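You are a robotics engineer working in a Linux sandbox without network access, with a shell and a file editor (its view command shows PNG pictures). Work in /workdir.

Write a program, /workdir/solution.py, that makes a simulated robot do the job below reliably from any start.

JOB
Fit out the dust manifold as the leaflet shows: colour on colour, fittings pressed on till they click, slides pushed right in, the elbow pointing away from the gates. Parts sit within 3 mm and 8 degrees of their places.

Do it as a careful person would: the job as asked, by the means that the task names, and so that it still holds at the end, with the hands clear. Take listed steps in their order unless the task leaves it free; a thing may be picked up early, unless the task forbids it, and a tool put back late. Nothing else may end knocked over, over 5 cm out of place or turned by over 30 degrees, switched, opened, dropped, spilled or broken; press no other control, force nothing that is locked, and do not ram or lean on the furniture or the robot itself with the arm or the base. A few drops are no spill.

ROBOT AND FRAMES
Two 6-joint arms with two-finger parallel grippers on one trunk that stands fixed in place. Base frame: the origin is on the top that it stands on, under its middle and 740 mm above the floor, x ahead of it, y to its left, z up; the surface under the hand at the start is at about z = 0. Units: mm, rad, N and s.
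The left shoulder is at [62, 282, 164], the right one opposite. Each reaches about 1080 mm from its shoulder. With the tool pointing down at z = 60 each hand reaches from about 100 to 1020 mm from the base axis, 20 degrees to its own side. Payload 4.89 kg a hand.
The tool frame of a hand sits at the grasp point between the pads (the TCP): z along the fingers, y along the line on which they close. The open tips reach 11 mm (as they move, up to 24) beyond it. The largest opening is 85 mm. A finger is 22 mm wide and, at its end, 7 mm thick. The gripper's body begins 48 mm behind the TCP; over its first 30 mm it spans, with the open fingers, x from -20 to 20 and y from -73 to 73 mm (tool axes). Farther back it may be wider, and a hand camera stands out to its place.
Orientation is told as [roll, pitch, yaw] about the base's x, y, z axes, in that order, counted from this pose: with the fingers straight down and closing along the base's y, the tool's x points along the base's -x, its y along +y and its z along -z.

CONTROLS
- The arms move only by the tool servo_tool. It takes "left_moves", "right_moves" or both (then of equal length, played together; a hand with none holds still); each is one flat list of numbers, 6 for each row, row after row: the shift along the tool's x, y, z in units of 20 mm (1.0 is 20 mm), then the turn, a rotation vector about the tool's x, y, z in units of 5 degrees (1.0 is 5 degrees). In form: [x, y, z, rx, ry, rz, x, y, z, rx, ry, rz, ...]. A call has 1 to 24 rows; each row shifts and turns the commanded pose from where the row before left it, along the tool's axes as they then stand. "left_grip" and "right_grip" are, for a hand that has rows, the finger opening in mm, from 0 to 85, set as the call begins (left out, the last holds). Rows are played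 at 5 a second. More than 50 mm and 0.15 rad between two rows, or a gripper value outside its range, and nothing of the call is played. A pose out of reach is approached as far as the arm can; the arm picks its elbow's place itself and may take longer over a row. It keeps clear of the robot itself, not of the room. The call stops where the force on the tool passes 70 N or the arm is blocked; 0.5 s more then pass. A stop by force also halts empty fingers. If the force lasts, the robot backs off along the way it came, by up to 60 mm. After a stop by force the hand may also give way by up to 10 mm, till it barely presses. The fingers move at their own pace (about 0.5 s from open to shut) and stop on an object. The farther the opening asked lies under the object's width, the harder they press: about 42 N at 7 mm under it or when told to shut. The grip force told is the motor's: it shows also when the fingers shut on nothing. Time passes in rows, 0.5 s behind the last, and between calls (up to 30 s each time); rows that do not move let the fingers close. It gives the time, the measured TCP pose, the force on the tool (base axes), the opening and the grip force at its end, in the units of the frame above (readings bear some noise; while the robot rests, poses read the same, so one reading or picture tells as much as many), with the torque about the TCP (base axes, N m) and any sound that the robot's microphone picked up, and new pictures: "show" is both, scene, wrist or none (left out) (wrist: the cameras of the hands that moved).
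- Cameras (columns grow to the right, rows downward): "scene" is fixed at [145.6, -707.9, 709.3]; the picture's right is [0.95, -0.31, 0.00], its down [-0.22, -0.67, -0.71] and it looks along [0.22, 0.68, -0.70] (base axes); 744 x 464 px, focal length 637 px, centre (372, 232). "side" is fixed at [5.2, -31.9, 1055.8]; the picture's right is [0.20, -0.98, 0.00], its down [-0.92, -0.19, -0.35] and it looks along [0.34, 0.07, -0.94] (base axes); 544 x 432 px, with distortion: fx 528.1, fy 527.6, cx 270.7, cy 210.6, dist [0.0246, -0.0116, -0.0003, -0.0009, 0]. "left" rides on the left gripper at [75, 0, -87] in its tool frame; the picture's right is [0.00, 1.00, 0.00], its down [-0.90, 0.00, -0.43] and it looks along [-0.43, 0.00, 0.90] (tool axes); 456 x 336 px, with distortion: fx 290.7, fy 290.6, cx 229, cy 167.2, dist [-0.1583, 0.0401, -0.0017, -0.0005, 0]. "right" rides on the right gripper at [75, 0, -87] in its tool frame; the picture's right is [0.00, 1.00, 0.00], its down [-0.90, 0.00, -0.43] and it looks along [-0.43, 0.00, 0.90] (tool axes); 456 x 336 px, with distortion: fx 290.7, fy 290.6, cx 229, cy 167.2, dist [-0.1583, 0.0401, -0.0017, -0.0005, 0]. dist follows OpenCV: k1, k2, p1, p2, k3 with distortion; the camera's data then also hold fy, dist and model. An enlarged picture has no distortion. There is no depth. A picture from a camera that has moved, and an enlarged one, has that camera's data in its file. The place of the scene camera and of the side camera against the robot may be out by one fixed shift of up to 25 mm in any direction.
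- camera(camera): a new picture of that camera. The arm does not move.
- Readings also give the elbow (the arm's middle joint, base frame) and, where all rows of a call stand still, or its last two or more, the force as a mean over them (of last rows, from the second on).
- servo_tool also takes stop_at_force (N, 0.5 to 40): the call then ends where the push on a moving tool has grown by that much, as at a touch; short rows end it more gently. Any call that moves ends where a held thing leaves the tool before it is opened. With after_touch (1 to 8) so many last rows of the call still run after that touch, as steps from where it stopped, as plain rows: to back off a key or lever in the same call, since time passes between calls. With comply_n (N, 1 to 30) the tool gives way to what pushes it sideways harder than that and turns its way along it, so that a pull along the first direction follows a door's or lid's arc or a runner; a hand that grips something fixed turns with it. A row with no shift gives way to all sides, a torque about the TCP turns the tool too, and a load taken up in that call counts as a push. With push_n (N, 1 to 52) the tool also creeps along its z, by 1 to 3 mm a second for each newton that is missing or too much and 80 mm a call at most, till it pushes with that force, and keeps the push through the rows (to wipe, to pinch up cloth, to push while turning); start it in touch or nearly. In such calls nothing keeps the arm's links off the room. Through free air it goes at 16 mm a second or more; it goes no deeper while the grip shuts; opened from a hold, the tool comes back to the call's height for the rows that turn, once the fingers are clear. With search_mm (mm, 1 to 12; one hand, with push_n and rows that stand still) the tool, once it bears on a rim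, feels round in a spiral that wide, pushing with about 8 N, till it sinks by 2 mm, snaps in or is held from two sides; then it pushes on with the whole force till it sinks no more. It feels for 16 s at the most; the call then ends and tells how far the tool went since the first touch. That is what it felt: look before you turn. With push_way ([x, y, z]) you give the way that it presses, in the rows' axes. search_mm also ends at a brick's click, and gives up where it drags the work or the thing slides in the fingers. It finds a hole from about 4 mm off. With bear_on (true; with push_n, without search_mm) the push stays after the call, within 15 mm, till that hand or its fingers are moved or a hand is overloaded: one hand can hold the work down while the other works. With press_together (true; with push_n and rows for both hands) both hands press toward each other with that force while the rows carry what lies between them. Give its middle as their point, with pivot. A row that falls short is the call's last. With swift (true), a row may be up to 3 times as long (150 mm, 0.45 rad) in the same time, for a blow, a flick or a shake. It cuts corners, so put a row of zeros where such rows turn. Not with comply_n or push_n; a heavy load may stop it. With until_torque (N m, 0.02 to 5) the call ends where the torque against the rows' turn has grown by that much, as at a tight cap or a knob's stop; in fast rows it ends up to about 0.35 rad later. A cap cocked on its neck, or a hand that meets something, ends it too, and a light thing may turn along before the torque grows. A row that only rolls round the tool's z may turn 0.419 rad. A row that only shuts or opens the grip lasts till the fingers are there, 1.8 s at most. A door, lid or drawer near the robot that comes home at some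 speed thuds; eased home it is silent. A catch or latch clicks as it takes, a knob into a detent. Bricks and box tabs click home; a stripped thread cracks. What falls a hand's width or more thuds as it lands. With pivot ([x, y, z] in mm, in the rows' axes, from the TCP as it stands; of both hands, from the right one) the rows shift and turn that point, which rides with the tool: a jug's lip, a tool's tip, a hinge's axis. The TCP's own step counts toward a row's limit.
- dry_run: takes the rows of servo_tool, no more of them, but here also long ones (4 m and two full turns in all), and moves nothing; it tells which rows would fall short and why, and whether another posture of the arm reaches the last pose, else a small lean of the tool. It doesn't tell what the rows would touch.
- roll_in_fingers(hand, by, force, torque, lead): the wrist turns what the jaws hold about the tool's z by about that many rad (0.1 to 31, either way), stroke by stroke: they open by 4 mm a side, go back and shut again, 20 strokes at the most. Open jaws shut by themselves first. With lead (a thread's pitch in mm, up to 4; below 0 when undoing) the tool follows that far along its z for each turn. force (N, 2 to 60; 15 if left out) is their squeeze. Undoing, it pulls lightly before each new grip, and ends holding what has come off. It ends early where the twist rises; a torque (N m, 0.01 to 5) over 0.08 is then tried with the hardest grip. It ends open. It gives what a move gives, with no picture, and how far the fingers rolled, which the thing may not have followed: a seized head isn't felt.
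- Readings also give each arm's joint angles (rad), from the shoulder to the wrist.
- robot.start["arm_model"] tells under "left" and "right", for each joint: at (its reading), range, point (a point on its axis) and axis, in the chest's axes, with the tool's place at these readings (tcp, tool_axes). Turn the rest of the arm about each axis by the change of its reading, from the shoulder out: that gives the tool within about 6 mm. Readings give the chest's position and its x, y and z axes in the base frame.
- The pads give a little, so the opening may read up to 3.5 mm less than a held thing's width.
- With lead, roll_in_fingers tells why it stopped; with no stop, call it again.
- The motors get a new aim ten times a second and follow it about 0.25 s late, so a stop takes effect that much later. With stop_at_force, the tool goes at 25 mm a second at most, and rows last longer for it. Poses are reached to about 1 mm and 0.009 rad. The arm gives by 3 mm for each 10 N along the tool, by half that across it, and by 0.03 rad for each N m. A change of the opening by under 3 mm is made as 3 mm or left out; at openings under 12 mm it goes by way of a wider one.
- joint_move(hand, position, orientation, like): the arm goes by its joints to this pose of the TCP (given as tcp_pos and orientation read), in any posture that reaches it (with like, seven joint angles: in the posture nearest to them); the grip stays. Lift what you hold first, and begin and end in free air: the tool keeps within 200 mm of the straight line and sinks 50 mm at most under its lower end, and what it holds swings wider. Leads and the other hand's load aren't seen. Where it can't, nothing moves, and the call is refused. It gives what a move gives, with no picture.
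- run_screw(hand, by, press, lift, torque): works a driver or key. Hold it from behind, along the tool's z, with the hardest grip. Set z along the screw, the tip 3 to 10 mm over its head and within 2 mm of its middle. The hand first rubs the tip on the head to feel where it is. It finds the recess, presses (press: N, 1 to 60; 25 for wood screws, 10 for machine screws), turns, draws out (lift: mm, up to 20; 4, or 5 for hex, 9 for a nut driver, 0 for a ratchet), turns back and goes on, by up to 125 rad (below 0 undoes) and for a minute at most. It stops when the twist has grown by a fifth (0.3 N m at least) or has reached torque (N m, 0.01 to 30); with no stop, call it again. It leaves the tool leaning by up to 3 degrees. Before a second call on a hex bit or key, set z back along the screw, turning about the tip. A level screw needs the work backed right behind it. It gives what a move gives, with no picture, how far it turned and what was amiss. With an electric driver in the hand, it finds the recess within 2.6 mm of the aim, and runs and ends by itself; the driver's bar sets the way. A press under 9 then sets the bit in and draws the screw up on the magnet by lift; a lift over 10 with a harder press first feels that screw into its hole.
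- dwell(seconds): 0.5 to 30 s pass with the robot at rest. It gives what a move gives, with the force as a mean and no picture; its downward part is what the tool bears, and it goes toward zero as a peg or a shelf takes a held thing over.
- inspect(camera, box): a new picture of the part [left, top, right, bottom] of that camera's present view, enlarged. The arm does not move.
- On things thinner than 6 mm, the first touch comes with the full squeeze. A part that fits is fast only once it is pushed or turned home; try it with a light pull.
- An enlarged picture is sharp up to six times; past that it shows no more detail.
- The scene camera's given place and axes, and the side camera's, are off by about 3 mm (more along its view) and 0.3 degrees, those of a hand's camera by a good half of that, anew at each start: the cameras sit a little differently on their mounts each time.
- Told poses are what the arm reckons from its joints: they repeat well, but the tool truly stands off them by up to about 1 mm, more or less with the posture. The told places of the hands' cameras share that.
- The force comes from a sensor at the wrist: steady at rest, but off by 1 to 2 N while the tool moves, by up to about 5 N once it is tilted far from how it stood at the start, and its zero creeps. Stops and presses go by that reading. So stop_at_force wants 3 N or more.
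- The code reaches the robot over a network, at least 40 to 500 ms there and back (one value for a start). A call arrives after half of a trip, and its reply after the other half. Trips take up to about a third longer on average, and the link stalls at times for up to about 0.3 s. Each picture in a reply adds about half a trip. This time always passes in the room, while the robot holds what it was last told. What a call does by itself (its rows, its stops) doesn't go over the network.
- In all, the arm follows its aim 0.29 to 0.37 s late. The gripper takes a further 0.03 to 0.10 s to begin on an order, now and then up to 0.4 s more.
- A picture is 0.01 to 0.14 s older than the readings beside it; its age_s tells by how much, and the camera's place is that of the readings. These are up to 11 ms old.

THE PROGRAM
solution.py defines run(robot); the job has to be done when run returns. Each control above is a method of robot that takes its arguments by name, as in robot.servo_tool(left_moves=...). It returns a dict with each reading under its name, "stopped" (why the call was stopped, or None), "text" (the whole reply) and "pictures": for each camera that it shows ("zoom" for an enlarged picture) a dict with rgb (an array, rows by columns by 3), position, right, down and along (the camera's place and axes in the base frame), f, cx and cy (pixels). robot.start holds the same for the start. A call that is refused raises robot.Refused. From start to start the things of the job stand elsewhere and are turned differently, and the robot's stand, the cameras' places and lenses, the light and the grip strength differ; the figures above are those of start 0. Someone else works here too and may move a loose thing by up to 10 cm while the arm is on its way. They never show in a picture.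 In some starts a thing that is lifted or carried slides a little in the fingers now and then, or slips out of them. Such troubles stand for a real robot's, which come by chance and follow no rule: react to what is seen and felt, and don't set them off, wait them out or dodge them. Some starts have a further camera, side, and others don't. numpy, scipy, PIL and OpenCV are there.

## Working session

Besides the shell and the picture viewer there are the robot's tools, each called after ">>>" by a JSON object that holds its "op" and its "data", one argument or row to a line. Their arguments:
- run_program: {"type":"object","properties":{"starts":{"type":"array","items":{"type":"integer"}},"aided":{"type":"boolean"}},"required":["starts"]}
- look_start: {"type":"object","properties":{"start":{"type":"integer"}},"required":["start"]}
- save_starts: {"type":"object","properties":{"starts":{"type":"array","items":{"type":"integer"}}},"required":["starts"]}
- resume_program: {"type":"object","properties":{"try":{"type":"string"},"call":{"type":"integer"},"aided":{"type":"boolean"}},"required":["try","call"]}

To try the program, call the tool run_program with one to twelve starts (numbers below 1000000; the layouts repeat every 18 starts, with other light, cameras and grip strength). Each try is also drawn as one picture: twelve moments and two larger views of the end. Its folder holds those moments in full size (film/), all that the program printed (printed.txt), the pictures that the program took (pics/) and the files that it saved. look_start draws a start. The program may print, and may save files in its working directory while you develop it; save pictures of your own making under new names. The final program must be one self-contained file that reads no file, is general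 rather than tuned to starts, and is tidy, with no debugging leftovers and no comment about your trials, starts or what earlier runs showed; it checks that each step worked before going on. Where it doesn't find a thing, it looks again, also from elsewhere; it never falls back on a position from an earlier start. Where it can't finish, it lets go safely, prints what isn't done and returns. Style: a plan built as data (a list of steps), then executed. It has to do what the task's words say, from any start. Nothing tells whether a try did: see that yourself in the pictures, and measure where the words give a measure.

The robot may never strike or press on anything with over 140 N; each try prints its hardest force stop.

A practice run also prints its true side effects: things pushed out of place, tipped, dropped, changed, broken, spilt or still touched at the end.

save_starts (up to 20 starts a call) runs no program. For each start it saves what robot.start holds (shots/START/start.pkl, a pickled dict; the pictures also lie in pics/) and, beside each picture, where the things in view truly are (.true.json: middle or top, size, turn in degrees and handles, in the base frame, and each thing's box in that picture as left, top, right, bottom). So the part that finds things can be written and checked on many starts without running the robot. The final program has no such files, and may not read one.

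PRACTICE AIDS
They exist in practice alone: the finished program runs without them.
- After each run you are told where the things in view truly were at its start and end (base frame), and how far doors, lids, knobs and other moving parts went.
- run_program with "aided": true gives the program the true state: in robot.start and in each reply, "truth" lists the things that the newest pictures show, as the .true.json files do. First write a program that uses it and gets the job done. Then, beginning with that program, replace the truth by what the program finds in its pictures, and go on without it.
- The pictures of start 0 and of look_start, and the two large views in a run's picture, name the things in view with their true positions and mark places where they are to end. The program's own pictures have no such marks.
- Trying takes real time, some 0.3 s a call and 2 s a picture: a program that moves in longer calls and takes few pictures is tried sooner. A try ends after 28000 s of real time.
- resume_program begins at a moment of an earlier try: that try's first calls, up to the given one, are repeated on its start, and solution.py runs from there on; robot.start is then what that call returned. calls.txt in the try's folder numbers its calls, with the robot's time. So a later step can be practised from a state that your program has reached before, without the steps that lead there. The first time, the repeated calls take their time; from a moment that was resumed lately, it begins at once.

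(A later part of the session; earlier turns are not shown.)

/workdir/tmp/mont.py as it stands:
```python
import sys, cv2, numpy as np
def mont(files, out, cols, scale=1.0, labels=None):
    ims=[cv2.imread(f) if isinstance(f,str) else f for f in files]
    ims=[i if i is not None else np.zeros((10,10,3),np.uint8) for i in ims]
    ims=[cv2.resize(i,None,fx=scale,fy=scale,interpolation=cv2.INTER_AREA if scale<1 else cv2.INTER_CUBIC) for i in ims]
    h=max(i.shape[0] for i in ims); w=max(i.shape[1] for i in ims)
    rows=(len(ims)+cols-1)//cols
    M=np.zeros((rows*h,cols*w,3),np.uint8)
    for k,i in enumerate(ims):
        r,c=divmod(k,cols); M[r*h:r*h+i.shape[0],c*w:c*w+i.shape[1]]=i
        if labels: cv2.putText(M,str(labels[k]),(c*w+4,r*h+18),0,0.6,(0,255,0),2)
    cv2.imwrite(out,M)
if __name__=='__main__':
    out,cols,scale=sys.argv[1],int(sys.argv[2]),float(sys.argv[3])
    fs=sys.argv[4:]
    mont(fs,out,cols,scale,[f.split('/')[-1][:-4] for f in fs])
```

```bash
cd /workdir && cat src/70_hand.py src/80_fetch.py
```

```text
# ======================================================================================
# A hand: its moves and its camera
# ======================================================================================

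@dataclass(order=True)
class Option:
    """One of several ways that a hand could take, with the posture that the other arm needs for it."""
    cost: float
    index: int
    hand: "Hand" = field(compare=False)
    poses: np.ndarray = field(compare=False)
    rest: np.ndarray = field(compare=False)


class Hand:
    def __init__(self, world, side):
        start = world.robot.start
        self.world, self.side, self.other = world, side, None
        self.arm = Arm(start["arm_model"][side], np.asarray(start["chest position"]))
        self.load, self.grip, self.idle_force = None, None, np.zeros(3)
        self.read(start)
        self.lens = start["pictures"][side]
        self.camera = inverse(self.pose) @ Picture(self.lens).camera
        self.camera_forward = 0.0   # how far the camera truly sits ahead of its given place
        near_by = (self.arm.origin * [1, 1, 0] + [370, -134, 260]) * self.arm.mirror
        folded = self.arm.solve(shift(near_by) @ TOOL_DOWN)[0]
        self.rests = [np.r_[-np.radians(pan), folded[1:]] for pan in (55, 100, 145)]

    def read(self, reply):
        if f"{self.side}_tcp_pos" in reply:
            R = Rotation.from_euler("xyz", reply[f"{self.side}_orientation"]).as_matrix()
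            self.pose = pose(R, reply[f"{self.side}_tcp_pos"]) @ TOOL_DOWN
            self.joints = np.delete(reply[f"{self.side}_joint angles"], 2)
            self.gap, self.force = reply[f"{self.side}_finger_gap"], np.array(reply[f"{self.side}_wrist_force"])
        self.carry_along()

    def carry_along(self):
        if self.load:
            self.load.pose = self.pose @ inverse(self.grip.pose)

    @property
    def has_dropped(self):
        return self.load is not None and self.gap < max(self.grip.width - 12, 1.5)

    @property
    def held(self):
        return self.load and (self.load.kind, inverse(self.grip.pose))

    def play(self, poses, gap=None, **manner):
        """Go through these tool poses, one in each row. Gives the last reply."""
        steps = [inverse(a) @ b for a, b in zip([self.pose, *poses], poses)]
        rows = [np.r_[step[:3, 3] / 20, np.degrees(rotvec_of(step)) / 5] for step in steps]
        if gap is not None:
            manner[f"{self.side}_grip"] = float(gap)
        for first in range(0, len(rows), 24):
            moves = {f"{self.side}_moves": np.round(rows[first:first + 24], 5).ravel().tolist()}
            reply = self.world.call("servo_tool", **moves, **manner)
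            if self.has_dropped:
                raise Trouble(f"the {self.load.name} slipped out of the fingers")
            if reply["stopped"]:
                break
        return reply

    def follow(self, poses, gap=None):
        """Play poses in free air, and make sure of the arrival."""
        reply = self.play(poses, gap)
        if reply["stopped"] or apart(self.pose, poses[-1])[0] > 6:
            raise Trouble(f"the {self.side} hand did not arrive: {reply['stopped'] or 'it fell short'}")
        self.idle_force = np.clip(self.force, -3, 3)

    def line(self, T, step=40):
        distance, angle = apart(self.pose, T)
        count = int(max(distance / step, angle / 7)) + 1
        return [between(self.pose, T, k / count) for k in range(1, count + 1)]

    def travel(self, posture, gap=None):
        if gap is not None and abs(gap - self.gap) > 2:
            self.set_gap(gap)
        corners = self.world.route(self, posture)
        poses = []
        for a, b in zip(corners, corners[1:]):
            T = self.arm.chain(np.linspace(a, b, 41))[0]
            fastest = np.max([apart(*pair) for pair in zip(T, T[1:])], 0) * 40
            count = int(max(fastest[0] / 46, fastest[1] / 7.8, np.abs(b - a).max() / 0.2)) + 1
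            poses += list(self.arm.chain(np.linspace(a, b, count + 1)[1:])[0])
        self.follow(poses)

    def set_gap(self, gap):
        self.play([self.pose], gap)

    def push(self, way, force, rows=5, aside=(0, 0, 0), **manner):
        """Creep along a direction till the push, over the force felt in free air, is so strong."""
        force = np.clip(force - self.idle_force @ way, 1, 50)
        poses = [shift(by) @ self.pose for by in np.linspace(0, aside, rows + 1)[1:]]
        self.play(poses, push_n=float(force), push_way=(way @ self.pose[:3, :3]).tolist(), **manner)

    def let_go(self):
        """Open the fingers and draw them back."""
        opening, self.load = self.grip.opening, None
        self.set_gap(opening)
        self.follow(self.line(approach(self.pose)[0], 20))

    def options(self, ways, gap, held=None, extra=0.0, without=(), rests=None, least=1.5):
        """The ways (n, k, 4, 4: k tool poses each) that the arm can take, the cheapest first."""
        ways, rests = np.asarray(ways), self.other.rests if rests is None else rests
        Q = self.arm.solve(ways).reshape(len(ways), -1, 6)
        reached = np.flatnonzero(np.all(np.abs(Q - Q[:, :1]) < 1, (1, 2)))
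        if not len(reached):
            return []
        Q = Q[reached]
        room = self.world.clearance(self, Q.reshape(-1, 6), gap, held, rests, without=without)
        room = room.reshape(len(rests), len(Q), -1).min(2)
        costs = (np.linalg.norm((Q[:, 0] - self.joints) * JOINT_LEVERS, axis=1)
                 + 0.5 * np.linalg.norm((np.array(rests) - self.other.joints) * JOINT_LEVERS, axis=1)[:, None]
                 + np.broadcast_to(extra, len(ways))[reached] + 12 * np.maximum(12 - room, 0) ** 2)
        costs[room < least] = np.inf
        return sorted(Option(costs[r, k], index, self, ways[index], rests[r])
                      for k, (index, r) in enumerate(zip(reached, costs.argmin(0))) if np.isfinite(costs[r, k]))

    def begin(self, option, gap=None):
        """Get the other arm out of the way, and go to the first pose of the way."""
        if np.abs(self.other.joints - option.rest).max() > 0.05:
            if self.world.clearance(self.other, option.rest, self.other.gap).min() < FREE_AIR:
                self.travel(self.rests[0])
            self.other.travel(option.rest)
        self.travel(self.arm.solve(option.poses[0])[0], gap)

    def body(self, posture=None):
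        """Centres and radii of the balls of the whole arm."""
        T, links = self.arm.chain(self.joints if posture is None else posture)
        centres, radii, _ = self.arm.link_balls(links)
        gripper = gripper_balls(self.gap)
        tool = placed(T if posture is not None else self.pose[None], gripper)
        return np.vstack([centres[0], tool[0]]), np.concatenate([radii, gripper[:, 3]])

    def look(self, subject=None, point=None, radius=None):
        """A picture of a thing: the whole view, or an enlarged one that reaches so far around a point."""
        if point is None:
            shot = self.world.call("camera", camera=self.side)["pictures"][self.side]
        else:
            lens, seen = self.lens, apply(inverse(self.pose @ self.camera), point)
            matrix = np.array([[lens["f"], 0, lens["cx"]], [0, lens.get("fy", lens["f"]), lens["cy"]], [0, 0, 1.0]])
            pixel = cv2.projectPoints(seen[None], np.zeros(3), np.zeros(3), matrix,
                                      np.array(lens.get("dist", np.zeros(5)), float))[0].ravel()
            size = np.array(lens["rgb"].shape[1::-1])
            half = size / 2 * np.clip(2 * lens["f"] * radius / max(seen[2], 1) / size[1], 1 / 6, 0.98)
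            middle = np.clip(pixel, half, size - half)
            box = np.round(np.r_[middle - half, middle + half]).astype(int).tolist()
            shot = self.world.call("inspect", camera=self.side, box=box)["pictures"]["zoom"]
        picture = Picture(shot, self.camera_forward)
        self.pose = picture.camera @ shift(0, 0, -self.camera_forward) @ inverse(self.camera)   # the settled pose
        self.carry_along()
        picture.mark_robot(*map(np.concatenate, zip(self.body(), self.other.body())))
        picture.screen_with(self.world.known((subject,)), 0 if point is None else floor_under(point))
        return picture

    def viewpoints(self, point, distance):
        """Tool poses from which the camera has the point in the part of its view above the fingers."""
        sight = apply(self.camera, distance * unit([0, -0.13, 1]))
        return np.array([shift(point) @ turn(Z, yaw) @ turn(Y, pitch) @ turn(X, roll) @ TOOL_DOWN @ shift(-sight)
                         for yaw in range(0, 360, 20) for pitch in (-30, -15, 0, 15) for roll in (-20, 0, 20)])


def floor_under(point):
    """The height up to which things cannot hide this point: over the base, its top lies behind it."""
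    return BASE_TOP + 3 if point[2] > BASE_TOP + 5 else 0


def from_side(side):
    """A wish for take_view: to look from this direction."""
    return lambda eyes: 4000 * (1 - eyes @ unit(side))


def take_view(world, point, distance, wish, subject=None, hands=None):
    """Bring a hand's camera to where it sees the point, and give that hand.

    wish(directions from the point to the eye) gives a further cost for each viewpoint.
    """
    options = []
    for hand in hands or world.hands:
        if not hand.load:
            poses = np.concatenate([hand.viewpoints(point, share * distance) for share in (1, 0.8)])
            eyes = (poses @ hand.camera)[:, :3, 3]
            extra = 4 * (distance - np.linalg.norm(eyes - point, axis=1)) + wish(unit(eyes - point))
            options += hand.options(poses[:, None], hand.gap, extra=extra, least=FREE_AIR)
    for option in sorted(options):
        hand = option.hand
        eye = (option.poses[0] @ hand.camera)[:3, 3]
        sight = point + np.linspace(0.2, 0.8, 12)[:, None] * (eye - point)
        own, other = hand.body(hand.arm.solve(option.poses[0])), hand.other.body(option.rest)
        links = sum(Arm.BALLS[:5])
        centres, radii = np.vstack([own[0][:links], other[0]]), np.concatenate([own[1][:links], other[1]])
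        if (min((cdist(sight, centres) - radii).min(), world.furniture_distance(sight).min()) > 20
                and world.things_distance(sight, (subject,)).min() > 10):
            hand.begin(option)
            return hand
    raise Trouble("no hand gets a view of the place")


# ======================================================================================
# Picking a part up, and passing it from hand to hand
# ======================================================================================

def approach(T):
    """Tool poses from where the hand waits and looks to a grip in pose T."""
    return [T @ shift(0, 0, -back) for back in (65, 40, 20, 0)]


def half_hides(kind, grip):
    """Whether a grip hides from the camera the sides of a slide's blade, or one end of the elbow."""
    if kind is ELBOW:
        return can_push(grip) and (grip.pitch > 20 or grip.pose[1, 0] > 0)
    return kind is SLIDE and grip.pose[1, 0] < 0


def awkwardness(kind, grip):
    return 25 * grip.pitch + 4000 * half_hides(kind, grip)


def can_push(grip):
    """Whether a grip comes from above, and lies close enough to the part's axis to push it home."""
    return tilt_of(grip.pose @ TOOL_DOWN) < 42 and np.hypot(*apply(grip.pose, 16 * Z)[:2]) < 24


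def possible_grasps(world, parts, all_grips, play):
    """All ways in which a hand can lift one of these like parts, as (option, part, grip)."""
    choices = []
    for part, hand, width in itertools.product(parts, world.hands, {grip.width for grip in all_grips}):
        some = [replace(grip, play=play) for grip in all_grips if grip.width == width]
        ways = [approach(part.pose @ grip.pose) + [shift(0, 0, 70) @ part.pose @ grip.pose] for grip in some]
        options = hand.options(ways, some[0].opening, extra=[25 * tilt_of(way[0] @ TOOL_DOWN) for way in ways])
        choices += [(option, part, some[option.index]) for option in options
                    if not any(np.less(apart(option.poses[3], T), (10, 20)).all() for T in world.failed_grips)]
    return choices


def useful_grasps(world, step, choices):
    """The choices after which the part can be fitted, each with the grip for that; a hand-over comes last."""
    ranked = sorted((option.cost + awkwardness(step.kind, grip) - 1000 * room, k, room)
                    for k, (option, _, grip) in enumerate(choices) for room in (3, 1))
    for _, k, room in ranked:
        option, _, grip = choices[k]
        if fitting_options(world, option.hand, step, grip, least=room):
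            yield choices[k], grip
    for choice in choices:
        option, _, grip = choice
        meeting = plan_meeting(world, option.hand, step, grip)
        if meeting:
            yield choice, meeting[1]


def plan_drag(world, part):
    """A hand's way to drag the part to where it is easier to grip: over it, on it, at the goal. Or None."""
    kind, start, goals = part.kind, part.pose, []
    points, least = apply(start, kind.points), min(rest_gap(world, part, start), 0) - 2
    for heading, length in itertools.product(range(0, 360, 45), (30, 60)):
        by = apply(turn(Z, heading), length * X)
        if all(least < rest_gap(world, part, shift(share * by) @ start) < 10 for share in (0.25, 0.5, 0.75, 1)):
            part.pose = shift(by) @ start
            ease = np.sqrt(len(possible_grasps(world, [part], kind.grips + kind.spare_grips, 13))) + length / 60
            goals.append((ease * (1.1 - board_share(world, part.pose)), by))
            part.pose = start
    touches = presses(np.r_[points.mean(0)[:2], points[:, 2].max() - 5], 0, ALL_ROUND)
    for _, by in sorted(goals, key=lambda goal: -goal[0]):
        ways = [[shift(offset) @ touch.pose for offset in (60 * Z, 0 * Z, by)] for touch in touches]
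        extra = [40 * touch.pitch for touch in touches]
        options = [option for hand in world.hands for option in hand.options(ways, 0, extra=extra, without=(part,))]
        if options:
            return min(options)
    return None


def drag_into_open(world, part):
    """Draw a part out of a tight spot, with the shut finger tips lightly on its top. It has to be found anew."""
    if not look_again(world, take_view(world, part.middle, 230, from_side(Z), part), part):
        return
    option, height = plan_drag(world, part), np.ptp(apply(part.pose, part.kind.points)[:, 2])
    if option:
        hand, (_, touch, goal) = option.hand, option.poses
        hand.begin(option, 0)
        hand.follow(hand.line(shift(0, 0, 15) @ touch, 20))
        if hand.play(hand.line(shift(0, 0, 8 - height) @ touch, 2), stop_at_force=4)["stopped"]:
            hand.push(-Z, 6, rows=14)
            hand.push(-Z, 6, rows=24, aside=(goal - touch)[:3, 3])
        hand.play(hand.line(shift(0, 0, 15) @ hand.pose, 10))
        hand.follow(hand.line(shift(0, 0, 45) @ hand.pose, 20))
    world.lose(part)


def choose_grasp(world, step, parts):
    """How to pick up one of the parts, as (option, part, grip). The elbow's heading must show in the last grip."""
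    for all_grips, play in itertools.product((step.kind.grips, step.kind.spare_grips), (13, 5)):
        choices = sorted(possible_grasps(world, parts, all_grips, play), key=lambda choice: choice[0].cost)
        if choices:
            break
    else:
        world.failed_grips.clear()
        drag_into_open(world, parts[0])
        raise Trouble(f"the fingers could not get round the {parts[0].name}")
    second_best = None
    for choice, last_grip in useful_grasps(world, step, choices):
        if step.kind is not ELBOW or not half_hides(ELBOW, last_grip):
            return choice
        second_best = second_best or choice
    return second_best or choices[0]


def fetch(world, step):
    """Pick up a part for the step. Gives the hand that holds it."""
    parts = [thing for thing in world.known() if step.takes(thing) and not thing.host]
    parts = [part for part in parts if part.middle[2] > BASE_TOP] or parts   # one that lies on the base is in the way
    if step.kind is GATE:
        find_front(world, parts[0])
    option, part, grip = choose_grasp(world, step, parts)
    for _ in range(3):
        hand = option.hand
        hand.begin(option, grip.opening)
        if not look_again(world, hand, part) or (step.kind is GATE and not part.front_known):
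            world.failed_grips.append(option.poses[3])   # so the next look comes from elsewhere
            raise Trouble(f"the {part.name} is not where it was")
        option, part, grip = choose_grasp(world, step, [part])
        if option.hand is hand and np.max(apart(hand.pose, option.poses[0])) < 20:
            break
    else:
        hand = option.hand
        hand.begin(option, grip.opening)
    take_hold(hand, part, part.pose, grip)
    hand.follow(hand.line(shift(0, 0, 70) @ hand.pose, 20))
    return hand


def take_hold(hand, part, T, grip):
    """Move in gently on a part in pose T, and grip it."""
    *_, near, _, goal = approach(T @ grip.pose)
    hand.world.handled = part
    hand.follow(hand.line(near, 20), grip.opening)
    if hand.play(hand.line(goal, 10), stop_at_force=7)["stopped"]:
        if apart(hand.pose, goal)[0] > 8:
            hand.world.failed_grips.append(goal)
            raise Trouble(f"the fingers met something beside the {part.name}")
        hand.play([hand.pose @ shift(0, 0, -1.5)])
    hand.set_gap(0)
    if not -7 < hand.gap - grip.width < 3:
        hand.world.failed_grips.append(goal)
        hand.set_gap(grip.opening)
        raise Trouble(f"the fingers did not close on the {part.name}")
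    T = shift(-hand.pose[:3, 1] * (hand.pose[:3, 1] @ (goal[:3, 3] - hand.pose[:3, 3]))) @ T
    hand.load, hand.grip = part, Grip(inverse(T) @ hand.pose, hand.gap, grip.pitch)


def measure_load(hand):
    """Find how the load sits in the fingers now. One that is half hidden is taken to lie flat on the pads."""
    part, hidden = hand.load, half_hides(hand.load.kind, hand.grip)
    flat_on_pads = np.column_stack([FREE[:, :3], np.r_[0, 0, 0, hand.pose[:3, 1]]])
    score, T = refit(hand.look(part, part.middle, part.kind.radius + 8), part, flat_on_pads if hidden else FREE)
    if score < SURE * (0.5 if hidden else 1):
        raise Trouble(f"cannot make out the {part.name} in the fingers")
    hand.grip.pose, part.pose = inverse(T) @ hand.pose, T


MEETING_POSES = np.array([pose(R, point) for point in ((270, 0, 230), (340, 0, 260))
                          for R in Rotation.random(1500, 0).as_matrix()])


def plan_meeting(world, giver, step, held):
    """Where the other hand can take the part over so that it can fit it: (part's pose, grip) or None."""
    taker, choices = giver.other, []
    theirs = np.vstack([gripper_balls(held.width), gripper_balls(held.opening)])
    for grip in step.kind.grips:
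        ours = gripper_balls(grip.opening)
        centres = placed(np.array(approach(grip.pose)), ours)
        room = (cdist(centres.reshape(-1, 3), apply(held.pose, theirs[:, :3])) - theirs[:, 3]).min(1)
        room = np.min(room.reshape(len(centres), -1) - ours[:, 3])
        room = min(room, np.min(step.kind.shape.distance(centres, filled=True) - ours[:, 3]))
        if room > 3 and can_push(grip):
            choices.append((awkwardness(step.kind, grip) - 150 * min(room, 7), grip))
    for _, grip in sorted(choices, key=lambda choice: choice[0])[:12]:
        if not fitting_options(world, taker, step, grip, least=3):
            continue
        hands = (giver, held), (taker, grip)
        Q = [hand.arm.solve(MEETING_POSES[:, None] @ approach(own.pose)).reshape(-1, 4, 6) for hand, own in hands]
        costs = sum(np.linalg.norm((q - hand.rests[0]) * JOINT_LEVERS, axis=2).max(1) for q, (hand, _) in zip(Q, hands))
        for k in np.argsort(costs)[:min(40, np.isfinite(costs).sum())]:
            rooms = [world.clearance(hand, Q[n][k], own.opening, others=[Q[1 - n][k, -1]],
                                     other_gap=hands[1 - n][1].width, without=(giver.load,))[0]
                     for n, (hand, own) in enumerate(hands)]
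            if all(room[0] > FREE_AIR and room.min() > 1 for room in rooms):
                return MEETING_POSES[k], grip
    return None


def hand_over(world, giver, step):
    """Pass the load to the other hand, in a grip with which that can fit it. Tells whether there was a way."""
    taker, part = giver.other, giver.load
    meeting = plan_meeting(world, giver, step, giver.grip)
    options = meeting and giver.options([[meeting[0] @ giver.grip.pose]], giver.gap, giver.held)
    if not options:
        return False
    grip = meeting[1]
    giver.begin(options[0])
    measure_load(giver)
    taker.travel(taker.arm.solve(approach(part.pose @ grip.pose)[0])[0], grip.opening)
    score, T = refit(taker.look(part, part.middle, part.kind.radius + 16), part)
    if score < SURE:
        raise Trouble(f"cannot make out the {part.name} in the other hand")
    take_hold(taker, part, T, grip)
    giver.let_go()
    return True


def handy_spots(world, step, spots, part):
    """Indices of poses from which a hand can pick the part up in a grip that is good for the step."""
    for grip in sorted(step.kind.grips, key=lambda grip: awkwardness(step.kind, grip)):
        for hand in world.hands:
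            if fitting_options(world, hand, step, grip, least=2):
                options = hand.options([approach(T @ grip.pose) for T in spots], grip.opening, without=(part,), least=3)
                if options:
                    return [option.index for option in options]
    return []


def board_share(world, T):
    """How much of the table around a pose is covered by the grey boards, on which a part may not lie flat."""
    points = T[:3, 3] * (1, 1, 0) + [(x, y, 0) for x in (-50, 0, 50) for y in (-50, 0, 50)]
    return max(colour_share(picture, points, "board") for picture in world.overviews)


def put_down(world, hand, step=None):
    """Set the load down gently on a free spot of the table, best where it lies ready for the step."""
    part, grip = hand.load, hand.grip
    level = HERE if can_push(grip) else TOOL_DOWN @ inverse(grip.pose)
    level = shift(0, 0, -apply(level, part.kind.points)[:, 2].min()) @ level
    spots = [shift(x, y, 0) @ turn(Z, yaw) @ level
             for x in range(220, 480, 60) for y in range(-480, 500, 60) for yaw in range(0, 360, 60)]
    ways = [[shift(0, 0, up) @ T @ grip.pose for up in (112, 62, 22)] for T in spots]
    options = hand.options(ways, grip.opening, hand.held, [5000 * board_share(world, T) for T in spots], least=FREE_AIR)
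    if not options:
        raise Trouble(f"no free spot for the {part.name}")
    handy = step and handy_spots(world, step, [spots[option.index] for option in options], part)
    option = options[min(handy or [0])]
    hand.begin(option)
    hand.follow(hand.line(option.poses[1], 20))
    hand.play(hand.line(shift(0, 0, -30) @ option.poses[2], 4), stop_at_force=4)
    hand.let_go()
    world.lose(part)
```

```bash
cd /workdir && cat src/85_fit.py src/90_job.py; cat dev/tumble.py dev/log.py dev/brief.sh dev/res.sh dev/resume.py
```

```text
# ======================================================================================
# Fitting a part
# ======================================================================================

@dataclass
class Step:
    """Fit a part of this kind and colour to a host."""
    name: str
    kind: Kind
    colour: str
    host: str
    seat: np.ndarray     # the part's pose in the host's frame
    part: Thing = None   # the part that has been put there
    done: bool = False

    def takes(self, thing):
        return thing.kind is self.kind and thing.colour == self.colour


LIFT = 88      # over its seat, a part is clear of all that is fitted already
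ON_RIM = 8.5   # a part that stops higher than this over its seat has missed the spigot
SLOT_PROBES = [(1.6 * side, 1.6 * up + 0.8) for side, up in (
    (0, 0), (0, 1), (0, -1), (1, 0), (-1, 0), (1, 1), (-1, 1), (1, -1), (-1, -1), (0, 2), (0, -2), (2, 0), (-2, 0))]
SIGHT_LINES = {False: [(-33, 0, 192)], True: [(-40, 80, 192), (-40, -80, 192)]}   # past a short or a long load


def fitting_way(kind, goal, grip):
    """Tool poses: over the place, just before it, at it, and drawn back from it."""
    final, before = goal @ grip.pose, -(kind.depth + 5) * goal[:3, :3] @ kind.way
    return [shift(*before[:2], LIFT) @ final, shift(before) @ final, final] + approach(final)[:2]


def fitting_options(world, hand, step, grip, least):
    """The ways in which the hand can fit a part that it holds so. Each begins with a view of the place."""
    seat, ways = world.things[step.host].pose @ step.seat, []
    if not can_push(grip):
        return []
    for goal in seat @ step.kind.turns[::3] if step.kind.round else [seat]:
        way = fitting_way(step.kind, goal, grip)
        eye = (way[0] @ hand.camera)[:3, 3]
        for line in np.array(SIGHT_LINES[step.kind in (SLIDE, ELBOW)]) @ way[0][:3, :3].T:
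            ways.append([shift(seat[:3, 3] - eye - line * (seat[2, 3] - eye[2]) / line[2]) @ way[0]] + way)
    return hand.options(ways, grip.opening, least=least)


def measure_host(world, picture, host):
    """Find the base, or a gate on it, anew; all that is fitted goes along. Tells whether that worked."""
    picture.screen_with(world.known((host,)))
    score, T = refit(picture, host, LEVEL)
    if score > SURE and host is world.base:
        world.relocate(host, T)
    elif score > SURE:
        moved = shift((T - host.pose)[:3, 3]) @ world.base.pose
        host.seat = inverse(moved) @ T
        world.relocate(world.base, moved)
    return score > SURE


def measured_way(world, hand, step):
    """Measure the load, and give the way to its place for how it now sits in the fingers."""
    measure_load(hand)
    goal = step.kind.aligned(world.things[step.host].pose @ step.seat, hand.load.pose)
    way = fitting_way(step.kind, goal, hand.grip)
    if not (can_push(hand.grip) and hand.options([way], hand.grip.opening, rests=[hand.other.joints], least=-2)):
        raise Trouble(f"the {hand.load.name} has moved in the fingers")
    return way[:3]


def carry_to_place(world, hand, step, option):
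    """Bring the load to just before its place. Gives the tool pose at which it will be home."""
    host = world.things[step.host]
    hand.begin(option)
    if not measure_host(world, hand.look() if host is world.base else hand.look(host, host.middle, 50), host):
        world.lose(world.base)
        raise Trouble(f"the {host.name} is not where it was")
    above, before, _ = measured_way(world, hand, step)
    hand.follow(hand.line(above, 30))
    hand.follow(hand.line(shift(0, 0, 8) @ before, 20))
    _, before, final = measured_way(world, hand, step)
    for _ in range(2):
        hand.follow(hand.line(before, 10))
    return final


def press_on(hand, final):
    """Set the load on the spigot below it, and press till it clicks or begins to slide in the fingers."""
    start = hand.pose

    def height():
        return hand.pose[2, 3] - final[2, 3]

    hand.push(-Z, 8, rows=11)
    if height() > ON_RIM:
        hand.push(-Z, 10, search_mm=4)
    if height() > ON_RIM:
        hand.play(hand.line(start, 8))
        raise Trouble(f"the {hand.load.name} does not go on its spigot")
    for force in (16, 22, 28, 34):
        if hand.load.proud and height() > -3:
            hand.push(-Z, force)
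    hand.push(-Z, 2, rows=4)


def slide_in(hand, final):
    """Feel the blade into its slot and ease it home. The base is light, so no push may be hard."""
    start, axes = hand.pose, (final @ inverse(hand.grip.pose))[:3, :3]
    way = axes[:, 1]

    def remaining():
        return way @ (final - hand.pose)[:3, 3]

    def runs_freely():
        return (hand.idle_force - hand.force) @ way < 2.5

    def drawn_out():
        return hand.line(shift(way * (way @ (start - hand.pose)[:3, 3])) @ hand.pose, 5)

    for side, up in SLOT_PROBES:
        hand.play(drawn_out() + [shift(axes @ (side, 0, up)) @ start])
        for _ in range(3):
            hand.push(way, 5, rows=14, comply_n=1.5)
            if remaining() < SLIDE.depth - 5 or not runs_freely():
                break
        if remaining() < SLIDE.depth - 3:
            hand.play(hand.line(shift(way * (remaining() - 3)) @ hand.pose, 4), comply_n=2.5, stop_at_force=6)
        if remaining() < SLIDE.depth - 15:
            break
    else:
        hand.play(drawn_out())
        raise Trouble(f"the {hand.load.name} does not enter its slot")
    for _ in range(3):
        if remaining() > -2 and runs_freely():
            hand.push(way, 4.5, rows=8)
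    hand.push(way, 1, rows=2)
    return max(0, remaining())


def put_in_place(world, step):
    """Fetch a part, fit it and let it go. Gives the hand that did so."""
    hand = next((hand for hand in world.hands if hand.load), None) or fetch(world, step)
    measure_load(hand)
    options = fitting_options(world, hand, step, hand.grip, least=0)
    if not options and hand_over(world, hand, step):
        hand = hand.other
        measure_load(hand)
        options = fitting_options(world, hand, step, hand.grip, least=-2)
    if not options:
        put_down(world, hand, step)
        raise Trouble("the part has to be gripped anew")
    part, host = hand.load, world.things[step.host]
    final = carry_to_place(world, hand, step, options[0])
    if step.kind is SLIDE:
        world.handled = host
        part.seat = step.seat @ shift(-slide_in(hand, final) * Y)
    else:
        part.seat, part.proud = step.seat, True
        press_on(hand, final)
    step.part, part.host = part, host
    world.relocate(host, host.pose)
    hand.let_go()
    return hand


def press_home(world, part):
    """Push a part that stands proud the rest of the way, with the finger tips."""
    kind, gap = part.kind, part.kind.presses[0].width
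    way = part.pose[:3, :3] @ kind.way
    ways = [[shift(70 * Z - 15 * way) @ T, shift(-15 * way) @ T, T] for T in (part.pose @ p.pose for p in kind.presses)]
    extra = [40 * press.pitch for press in kind.presses]
    options = [option for hand in world.hands for option in hand.options(ways, gap, extra=extra, without=(part,))]
    if not options:
        raise Trouble(f"the fingers cannot get at the {part.name} to press it home")
    option = min(options)
    hand, (above, before, touch) = option.hand, option.poses
    hand.begin(option, gap)
    hand.follow(hand.line(before, 15))
    world.handled = part.host if kind is SLIDE else part
    hand.play(hand.line(shift(way * (25 + kind.depth * (kind is SLIDE))) @ before, 2), stop_at_force=5)
    for force in (5,) if kind is SLIDE else (15, 25, 35, 45):
        if part.proud:
            hand.push(way, force)
    hand.push(way, 1, rows=4)
    short_by = way @ (touch - hand.pose)[:3, 3]
    hand.play(hand.line(before, 10))   # the robot may end this move as the tips come off the part
    hand.follow(hand.line(before, 10) + [between(before, above, share) for share in (0.3, 0.65, 1)])
    if kind is SLIDE or any(thing.host is part for thing in world.things.values()):
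        part.proud &= short_by > 2.5
    elif part.proud:
        world.lose(part)
        raise Trouble(f"the {part.name} does not click home")
    return hand


def sits_in_place(world, step, hand, leeway):
    """Whether the hand's camera shows the step's part in its place. Notes how far a slide stands out."""
    part, host, slide = step.part, step.part.host, step.kind is SLIDE
    picture = hand.look(part, apply(host.pose @ step.seat, step.kind.middle), 70 if slide else 62)
    if slide and not measure_host(world, picture, host):
        return False
    picture.screen_with(world.known((part,)))
    home = host.pose @ step.seat
    if slide:
        part.pose = max((home @ shift(-out * Y) for out in range(0, 50, 2)),
                        key=lambda T: agreement(picture, SLIDE.shape, T, 1.2))
    score, T = refit(picture, part, ON_TABLE if slide else LEVEL)
    distance, angle = apart(part.pose, T)
    found = score > 0.4 and distance < 9 and angle < leeway
    if found and slide:
        out = -(inverse(home) @ T)[1, 3]
        part.seat, part.proud = step.seat @ shift(-out * Y), out > 1.5
    world.relocate(host, host.pose)
    return found


def check_place(world, step, hand, leeway):
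    """See that the step's part sits in its place, turned by less than leeway, if need be from several sides."""
    base_seen = False
    for view in range(4):
        if view or not hand:
            hand = take_view(world, step.part.middle, 230, from_side(turning_side(view)), step.part)
        if view:
            base_seen |= measure_host(world, hand.look(), world.base)
        if sits_in_place(world, step, hand, leeway):
            return
    gone = step.part if base_seen else world.base
    world.lose(gone)
    raise Trouble(f"the {gone.name} is not in its place")


# ======================================================================================
# The job
# ======================================================================================

def all_things():
    things = [Thing("base", BASE, "any"), Thing("leaflet", LEAFLET, "any")]
    things += [Thing(f"{colour} gate", GATE, colour) for colour in COLOURS]
    things += [Thing(f"{colour} cuff", CUFF, colour) for colour in COLOURS]
    things += [Thing("elbow", ELBOW, "grey", tumbled=True)]
    things += [Thing(f"slide {k}", SLIDE, "grey") for k in (1, 2, 3)]
    return things + [Thing(f"cap {k}", CAP, "grey") for k in (1, 2)]


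def make_plan(colours):
    """The leaflet's steps, for the colours of the front spigots from left to right."""
    left, middle, right = (shift(x, BACK_ROW, BASE_TOP) for x in SPIGOT_X)
    plan = [Step("left cap", CAP, "grey", "base", left),
            Step("right cap", CAP, "grey", "base", right),
            Step("elbow", ELBOW, "grey", "base", middle)]
    plan += [Step(f"{colour} gate", GATE, colour, "base", shift(x, FRONT_ROW, BASE_TOP))
             for colour, x in zip(colours, SPIGOT_X)]
    plan += [Step(f"{colour} gate's slide", SLIDE, "grey", f"{colour} gate", shift(0, -29.7, 16.3))
             for colour in colours]
    plan += [Step(f"{colour} cuff", CUFF, colour, f"{colour} gate", shift(0, 0, 27)) for colour in colours]
    return plan


def draw_back(world):
    """Take both hands a little off the wall, down under the shelf's height, and then right back."""
    for hand in world.hands:
        start = hand.pose
        back, down = max(0, start[0, 3] - 400), max(0, start[2, 3] - 288)
        for by in ((min(back, 30), 0, 0), (min(back, 30), 0, down), (back, 0, down)):
            goal = shift(np.negative(by)) @ start
            if apart(hand.pose, goal)[0] > 3:
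                hand.follow(hand.line(goal))


def survey(world):
    """Find everything, and check the cameras against the base."""
    if world.things["leaflet"].pose is None:
        draw_back(world)
        find_leaflet(world)
    find(world, [world.base])
    for hand in world.hands:
        calibrate(world, hand)
    find(world, world.things.values())


def carry_out(world, step):
    """Do what is left to do of a step, and make sure that its part is home."""
    leeway = 6.5 if step.done else 5   # degrees; a part that has passed once is judged less strictly
    step.done, host = False, world.things[step.host]
    if step.part and step.part.host is not host:
        step.part = None
    find(world, world.things.values())
    hand = None if step.part else put_in_place(world, step)
    for _ in range(3):
        check_place(world, step, hand, leeway)
        proud = [thing for thing in (host, step.part) if thing.proud]
        if not proud:
            step.done = True
            return
        hand = press_home(world, proud[0])
    raise Trouble(f"the {step.part.name} does not go home")


def stand_down(world):
    """Set down what is still held, and take both arms away from the work."""
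    for hand in world.hands:
        if hand.load:
            put_down(world, hand)
    for hand in sorted(world.hands, key=lambda hand: np.abs(hand.joints - hand.rests).max(1).min(), reverse=True):
        hand.travel(hand.rests[0])


def recover(world, start_afresh):
    """After trouble: note what has been dropped, get the hands clear, and maybe set a load down."""
    world.call("dwell", seconds=1.5)
    for hand in world.hands:
        if hand.has_dropped:
            part, hand.load = hand.load, None
            world.lose(part)
    for hand in sorted(world.hands, key=lambda hand: hand.load is not None):
        if hand.pose[2, 3] < 170 or world.clearance(hand, hand.joints, hand.gap, hand.held).min() < FREE_AIR:
            goal = shift(60 * (Z if hand.load else -hand.pose[:3, 2])) @ hand.pose
            if hand.options([[goal]], hand.gap, hand.held, rests=[hand.other.joints], least=0):
                hand.play(hand.line(goal, 12), stop_at_force=15)
        if hand.load and start_afresh:
            put_down(world, hand)


def persist(world, name, action, *arguments):
    """Do something, trying again when it goes wrong."""
    for tries in range(12):
        try:
            if tries:
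                recover(world, start_afresh=tries % 2 == 0)
            return action(world, *arguments)
        except Trouble as trouble:
            print(f"{name}: {trouble}")
    raise Stuck(f"gave up on the {name}")


def run(robot):
    world, plan = World(robot, all_things()), []
    try:
        persist(world, "survey", survey)
        plan = make_plan(world.spigot_colours)
        for step in plan + plan:   # the second round sees that all is still in place
            persist(world, step.name, carry_out, step)
    except Stuck as stuck:
        left = [step.name for step in plan if not step.done] if plan else ["all of the job"]
        print(f"Stopped, {stuck}. Not done: {', '.join(left)}.")
    try:
        persist(world, "way to the rest", stand_down)
    except Stuck as stuck:
        print(f"Stopped, {stuck}.")

# dev: let some parts fall from a random turn before they are fitted, to practise the recovery
_pip, _fallen = put_in_place, set()
def put_in_place(world, step):
    rng = np.random.default_rng(int(abs(world.robot.start['left_tcp_pos'][0]) * 10) + len(_fallen))
    if step.name in ("left cap", "yellow gate", "red gate's slide", "blue gate's slide", "blue cuff") and step.name not in _fallen:
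        hand = next((h for h in world.hands if h.load), None) or fetch(world, step)
        _fallen.add(step.name); part = hand.load
        poses = []
        for R in Rotation.random(1500, len(_fallen) + int(rng.integers(1000))).as_matrix():
            at = np.r_[part.middle[:2] + rng.uniform(-70, 70, 2), rng.uniform(70, 110)]
            T = pose(R, at) @ shift(-part.kind.middle)
            if tilt_of(T) > 70 and tilt_of(T @ hand.grip.pose @ TOOL_DOWN) < 95: poses.append([T @ hand.grip.pose])
        options = hand.options(poses, 70, hand.held, least=FREE_AIR)
        if options:
            hand.begin(options[int(rng.integers(min(len(options), 30)))]); hand.load = None
            hand.set_gap(70); hand.play(hand.line(hand.pose @ shift(0, 0, -40), 20)); world.lose(part)
            raise Trouble("TUMBLED")
    return _pip(world, step)


# ---------------- dev logging wrapper ----------------
import sys, traceback, time, re, pickle
_run = run
class Spy:
    def __init__(s, robot):
        s.robot, s.start, s.Refused, s.n, s.pics, s.truth = robot, robot.start, robot.Refused, 0, 0, {}
    def __getattr__(s, name):
        def call(**k):
            s.n += 1
            if s.n > 2200: raise RuntimeError('call budget')
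            try: r = getattr(s.robot, name)(**k)
            except s.Refused as e:
                print(f"   #{s.n} {name} REFUSED {e}"); raise
            if 'truth' in r: s.last_truth = r['truth']
            if name in ('camera', 'inspect'):
                s.pics += 1; print(f"   #{s.n} pic{s.pics} {name} {k} {r.get(k['camera']+'_tcp_pos','')}"); return r
            h = 'left' if 'left_moves' in k or k.get('hand') == 'left' else 'right'
            a = {x: (len(v) // 6 if 'moves' in x else np.round(v, 2).tolist()) for x, v in k.items()}
            notes = [l[:230] for l in r['text'].split('\n') if not re.match(r'(t|left_\w+|right_\w+|left_joint angles|right_joint angles|chest \w+):', l) and 'joints allow' not in l and 'mean force' not in l and l.strip()]
            print(f"   #{s.n} t{r['t']} {a} -> {r[h+'_tcp_pos']} {r[h+'_orientation']} F{r[h+'_wrist_force']} gap {r[h+'_finger_gap']} {notes or ''}".replace("'", ""))
            return r
        return call
np.set_printoptions(suppress=True)
def heading(v): return np.degrees(np.arctan2(v[1], v[0]))
def desc(T): return f"{T[:3,3].round(1)} yaw {heading(T[:3,0]):.1f} tilt {tilt_of(T):.1f}"
def traced(f, show):
    def g(*a, **k):
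        t = time.process_time(); r = f(*a, **k); m = show(r, *a, **k)
        if m: print(f" > {f.__name__}: {m} ({time.process_time()-t:.1f}s)")
        return r
    return g
refit = traced(refit, lambda r, p, t, *a, **k: f"{t.name} {r[0]:.2f} {desc(r[1])} moved {(r[1]-t.pose)[:3,3].round(1)} {apart(r[1],t.pose)[1]:.1f}deg")
recognise = traced(recognise, lambda r, w, p, t, *a: f"{t.name} {r[0]:.2f} {desc(r[1]) if r[1] is not None else ''}")
choose_grasp = traced(choose_grasp, lambda r, *a: f"{r[1].name} {r[0].hand.side} pitch {r[2].pitch:.0f} w {r[2].width} cost {r[0].cost:.0f} {desc(r[2].pose)}")
plan_meeting = traced(plan_meeting, lambda r, *a: f"{desc(r[0])} pitch {r[1].pitch:.0f}" if r else 'none')
calibrate = traced(calibrate, lambda r, w, h: f"{h.side} {h.camera_forward:.1f}")
check_place = traced(check_place, lambda r, w, s, h, l: f"{s.part.name} proud {s.part.proud} {(s.part.seat-s.seat)[:3,3].round(1)}")
press_home = traced(press_home, lambda r, w, p: p.name)
_co = carry_out
def carry_out(world, step, *a):
    print("== STEP", step.name); sys.stdout.flush()
    pickle.dump({n: (t.pose, t.host and t.host.name, t.seat, t.front_known) for n, t in world.things.items()} | {'colours': world.spigot_colours, 'forward': [h.camera_forward for h in world.hands]}, open(f'state_{world.robot.n}.pkl', 'wb'))
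    return _co(world, step, *a)
def run(robot):
    out = sys.stdout; sys.stdout = open('log.txt', 'w', buffering=1)
    try: _run(Spy(robot))
    except Exception: traceback.print_exc(file=sys.stdout)
    sys.stdout.flush()
    lines = [l for l in open('log.txt') if not l.startswith((' ', '=='))]
    print(''.join(l[:90].rstrip() + '\n' for l in lines)[-400:], file=out)
#!/bin/bash
awk '!/^   #/ && !/plan_meeting: none/ && !(/recognise/ && !/ 0\.[5-9][0-9] | 0\.4[6-9] /)' /workdir/runs/$1/log.txt | cut -c1-140
#!/bin/bash
# res.sh RUN N [STEPS]: build a program that goes on from state N of a logged run (needs shots/START/start.pkl)
cd /workdir; echo "RESUME=('$1',$2,${1##*start}); STEPS=${3:-1}" > tmp/res_args.py; dev/build.sh dev/log.py dev/resume.py tmp/res_args.py

# dev: continue from a logged state. RESUME = {robot time: (run, state number, start)} is appended by dev/res.sh
def _run(robot):
    now = robot.dwell(seconds=0.5)
    name, n, start = RESUME
    robot.start = pickle.load(open(f'/workdir/shots/{start}/start.pkl', 'rb'))
    st = pickle.load(open(f'/workdir/runs/{name}/state_{n}.pkl', 'rb'))
    world = World(robot, all_things()); world.spigot_colours = st['colours']
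    for h, f in zip(world.hands, st['forward']): h.read(now); h.camera_forward = f
    for k, t in world.things.items():
        t.pose, h, t.seat, t.front_known = st[k]; t.host = h and world.things[h]
        if t.pose is None: t.tumbled = True
    plan = make_plan(world.spigot_colours)
    for s in plan:
        s.part = next((t for t in world.things.values() if t.host is world.things[s.host] and s.takes(t) and apart(t.seat, s.seat)[0] < 10), None)
    try:
        for step in [s for s in plan if not s.part][:STEPS]: persist(world, step.name, carry_out, step)
    except Stuck as e: print('STUCK', e)
    persist(world, 'rest', stand_down)
```

```bash
cd /workdir && cat dev/vt.py; dev/brief.sh 042_start216 | grep -n "STEP blue gate" ; dev/brief.sh 042_start216 | sed -n '/STEP blue gate$/,$p' | head -60
```

```text
import json,glob,sys,os,pickle,time
exec(''.join(open(f).read() for f in sorted(glob.glob('/workdir/src/*.py'))))
def load(f):
    f=f.replace('.png','').replace('.json','')
    c=json.load(open(f+'.json')); c['rgb']=cv2.imread(f+'.png')[...,::-1]
    return Picture(c)
def dataset():
    out={}
    for f in sorted(glob.glob('/workdir/runs/00[89]_*/data.pkl')):
        out[int(f.split('start')[1].split('/')[0])]=pickle.load(open(f,'rb'))
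    return dict(sorted(out.items()))
def pic(e):
    p=Picture(e['shot']); p.mark_robot(*e['body']); return p
def draw(pic,items,s=2,col=(0,255,0)):
    im=cv2.resize(np.clip(pic.rgb[...,::-1],0,255).astype(np.uint8),None,fx=s,fy=s,interpolation=cv2.INTER_CUBIC)
    for shape,T in items:
        l,t=pic.outline(shape,T)
        for u in pic.project(apply(T,l))[0]:
            u=((u+.5)*s-.5); cv2.circle(im,(int(u[0]*16),int(u[1]*16)),int(12*min(s,1.5)),col,-1,cv2.LINE_AA,4)
    return im
sys.path.insert(0,'/workdir/tmp')
from mont import mont
def heading(v): return np.degrees(np.arctan2(v[1], v[0]))
def desc(T): return f"at {T[:3,3].round(1)} yaw {heading(T[:3,0]):.1f} tilt {angle_between(T[:3,2],Z):.1f}"
def rect(pic,T,xr,yr,s=4,grid=10):
    xs=np.arange(xr[0],xr[1],1/s)+.5/s; ys=np.arange(yr[1],yr[0],-1/s)-.5/s
    G=np.stack([*np.meshgrid(xs,ys),np.zeros((len(ys),len(xs)))],-1)
    im=np.ascontiguousarray(np.clip(sample(pic.rgb,pic.project(apply(T,G))[0]),0,255)[...,::-1].astype(np.uint8))
    for x in range(int(np.ceil(xr[0]/grid))*grid,xr[1],grid):
        for y in range(int(np.ceil(yr[0]/grid))*grid,yr[1],grid):
            cv2.circle(im,(int((x-xr[0])*s),int((yr[1]-y)*s)),2 if x==0 or y==0 else 1,(0,255,0),-1)
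    return im
import re
def logged(run):
    """yield (picture file, line index, lines) for each picture of a logged run"""
    files=[f for f in sorted(glob.glob(f'/workdir/runs/{run}/pics/*.png'),key=lambda f:int(os.path.basename(f).split('_')[0])) if '/000_' not in f]
    L=open(f'/workdir/runs/{run}/log.txt').read().split('\n'); out=[]
    for i,l in enumerate(L):
        m=re.search(r' pic(\d+) ',l)
        if m: out.append((files[int(m[1])-1],i,L))
    return out
def parse(l):
    m=re.search(r': (.*?) (-?\d\.\d\d) \[(.*?)\] yaw (\S+) tilt (\S+)',l)
    return m[1],float(m[2]),shift(*map(float,m[3].split()))@turn(Z,float(m[4]))
def restore(run,n,layout=0):
    """World as it was at state_n.pkl, on a kinematic fake robot"""
    from fake import Fake
    st=pickle.load(open(f'/workdir/runs/{run}/state_{n}.pkl','rb'))
    w=World(Fake(layout),all_things()); w.spigot_colours=st['colours']
    for name,t in w.things.items():
        t.pose,h,t.seat,t.front_known=st[name]; t.host=h and w.things[h]
    for h in w.hands: h.joints=h.rests[0].copy(); h.pose=h.arm.chain(h.joints)[0][0]
    return w,make_plan(w.spigot_colours)
99:== STEP blue gate
113:== STEP blue gate
127:== STEP blue gate
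141:== STEP blue gate
155:== STEP blue gate
169:== STEP blue gate
183:== STEP blue gate
197:== STEP blue gate
211:== STEP blue gate
225:== STEP blue gate
239:== STEP blue gate
253:== STEP blue gate
== STEP blue gate
 > recognise: blue gate 0.82 [216.6 218.6   5.9] yaw -2.9 tilt 12.3 (0.6s)
 > refit: blue gate 0.86 [216.6 218.6   5.9] yaw -2.9 tilt 12.3 moved [ 0.4  1.8 -0.5] 0.5deg (0.0s)
 > recognise: blue gate 0.79 [218.1 215.6   4.5] yaw 86.9 tilt 12.4 (0.5s)
 > refit: blue gate 0.85 [218.1 215.6   4.5] yaw -3.0 tilt 12.4 moved [ 1.5 -3.  -1.4] 0.1deg (0.0s)
 > recognise: blue gate 0.77 [218.  215.4   4.5] yaw 86.9 tilt 12.4 (0.5s)
 > refit: blue gate 0.84 [218.  215.4   4.6] yaw -2.9 tilt 12.4 moved [-0.1 -0.2  0.1] 0.1deg (0.0s)
 > recognise: blue gate 0.75 [218.1 215.5   4.5] yaw 86.9 tilt 12.5 (0.5s)
 > refit: blue gate 0.84 [218.1 215.5   4.6] yaw -3.0 tilt 12.4 moved [0.2 0.  0. ] 0.1deg (0.0s)
 > recognise: blue gate 0.77 [218.1 215.7   4.6] yaw 86.9 tilt 12.4 (0.5s)
 > refit: blue gate 0.84 [218.1 215.6   4.6] yaw -3.0 tilt 12.4 moved [-0.1  0.1  0.1] 0.1deg (0.0s)
 > recognise: blue gate 0.75 [218.  215.7   4.5] yaw 86.9 tilt 12.4 (0.5s)
 > refit: blue gate 0.84 [218.  215.6   4.5] yaw -3.0 tilt 12.4 moved [-0. -0. -0.] 0.0deg (0.0s)
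blue gate: could not see the slot of the blue gate
== STEP blue gate
 > recognise: blue gate 0.77 [217.9 215.5   4.6] yaw 87.0 tilt 12.4 (0.5s)
 > refit: blue gate 0.85 [217.9 215.5   4.7] yaw -2.9 tilt 12.4 moved [-0.  -0.2  0.2] 0.1deg (0.0s)
 > recognise: blue gate 0.75 [217.9 215.6   4.4] yaw 86.9 tilt 12.4 (0.5s)
 > refit: blue gate 0.85 [217.9 215.6   4.4] yaw -2.9 tilt 12.4 moved [ 0.   0.1 -0.2] 0.0deg (0.0s)
 > recognise: blue gate 0.76 [218.  215.7   4.3] yaw 86.9 tilt 12.4 (0.5s)
 > refit: blue gate 0.84 [218.  215.7   4.3] yaw -3.0 tilt 12.4 moved [ 0.1  0.  -0.1] 0.1deg (0.0s)
 > recognise: blue gate 0.76 [217.9 215.6   4.4] yaw 86.9 tilt 12.4 (0.5s)
 > refit: blue gate 0.84 [217.9 215.6   4.5] yaw -2.9 tilt 12.4 moved [-0.1 -0.2  0.2] 0.1deg (0.0s)
 > recognise: blue gate 0.81 [220.2 217.6   5.5] yaw 87.0 tilt 12.4 (0.6s)
 > refit: blue gate 0.85 [220.2 217.6   5.5] yaw -2.9 tilt 12.4 moved [2.3 1.9 1.1] 0.2deg (0.0s)
 > recognise: blue gate 0.68 [216.2 216.5   5.2] yaw -2.9 tilt 12.3 (0.5s)
 > refit: blue gate 0.78 [216.2 216.5   5.2] yaw -2.9 tilt 12.3 moved [-4.  -1.1 -0.3] 0.2deg (0.1s)
blue gate: could not see the slot of the blue gate
== STEP blue gate
 > recognise: blue gate 0.68 [216.3 216.6   5.3] yaw -2.9 tilt 12.3 (0.4s)
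 > refit: blue gate 0.78 [216.3 216.6   5.3] yaw -2.9 tilt 12.3 moved [0.1 0.1 0.1] 0.0deg (0.0s)
 > recognise: blue gate 0.73 [216.4 216.5   5.2] yaw 86.9 tilt 12.3 (0.4s)
 > refit: blue gate 0.79 [216.4 216.5   5.2] yaw -2.9 tilt 12.3 moved [ 0.1 -0.1 -0.1] 0.0deg (0.0s)
 > recognise: blue gate 0.68 [216.3 216.7   5.2] yaw -2.9 tilt 12.3 (0.4s)
 > refit: blue gate 0.77 [216.3 216.7   5.2] yaw -2.9 tilt 12.3 moved [-0.1  0.1  0.1] 0.0deg (0.0s)
 > recognise: blue gate 0.66 [216.3 216.6   5. ] yaw -2.9 tilt 12.3 (0.4s)
 > refit: blue gate 0.77 [216.2 216.6   5.1] yaw -2.9 tilt 12.3 moved [-0.1 -0.1 -0.2] 0.0deg (0.0s)
 > recognise: blue gate 0.81 [217.1 219.    6. ] yaw 87.0 tilt 12.4 (0.4s)
 > refit: blue gate 0.85 [217.1 219.    6. ] yaw -2.9 tilt 12.4 moved [0.9 2.4 0.9] 0.1deg (0.0s)
 > recognise: blue gate 0.82 [218.8 218.8   5.1] yaw 87.1 tilt 12.3 (0.6s)
 > refit: blue gate 0.85 [218.8 218.8   5.1] yaw -2.9 tilt 12.3 moved [ 1.7 -0.2 -0.8] 0.1deg (0.0s)
blue gate: could not see the slot of the blue gate
== STEP blue gate
 > recognise: blue gate 0.82 [218.6 218.8   5.5] yaw -2.9 tilt 12.3 (0.5s)
 > refit: blue gate 0.85 [218.6 218.8   5.5] yaw -2.9 tilt 12.3 moved [-0.1  0.   0.4] 0.0deg (0.0s)
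 > recognise: blue gate 0.69 [216.2 216.7   5.2] yaw -2.9 tilt 12.3 (0.5s)
 > refit: blue gate 0.79 [216.2 216.7   5.2] yaw -2.9 tilt 12.3 moved [-2.5 -2.  -0.3] 0.1deg (0.0s)
 > recognise: blue gate 0.69 [216.2 216.7   5.4] yaw -2.9 tilt 12.3 (0.4s)
 > refit: blue gate 0.79 [216.2 216.7   5.4] yaw -2.9 tilt 12.3 moved [-0.  -0.   0.2] 0.0deg (0.0s)
 > recognise: blue gate 0.69 [216.1 216.7   5.1] yaw -2.9 tilt 12.3 (0.4s)
 > refit: blue gate 0.79 [216.1 216.7   5.1] yaw -2.9 tilt 12.3 moved [-0.1 -0.  -0.2] 0.0deg (0.0s)
 > recognise: blue gate 0.68 [216.  216.5   5.2] yaw -2.9 tilt 12.3 (0.4s)
 > refit: blue gate 0.79 [216.  216.5   5.2] yaw -2.9 tilt 12.3 moved [-0.  -0.2  0. ] 0.0deg (0.0s)
 > recognise: blue gate 0.67 [216.  216.7   5.1] yaw -2.9 tilt 12.3 (0.5s)
 > refit: blue gate 0.79 [216.  216.7   5.1] yaw -2.9 tilt 12.3 moved [-0.   0.2 -0. ] 0.0deg (0.0s)
blue gate: could not see the slot of the blue gate
== STEP blue gate
 > recognise: blue gate 0.69 [216.  216.5   5.5] yaw -2.9 tilt 12.4 (0.4s)
 > refit: blue gate 0.79 [216.  216.5   5.5] yaw -2.9 tilt 12.3 moved [-0.1 -0.2  0.4] 0.1deg (0.0s)
 > recognise: blue gate 0.67 [216.3 216.7   5.3] yaw -2.9 tilt 12.3 (0.5s)
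```

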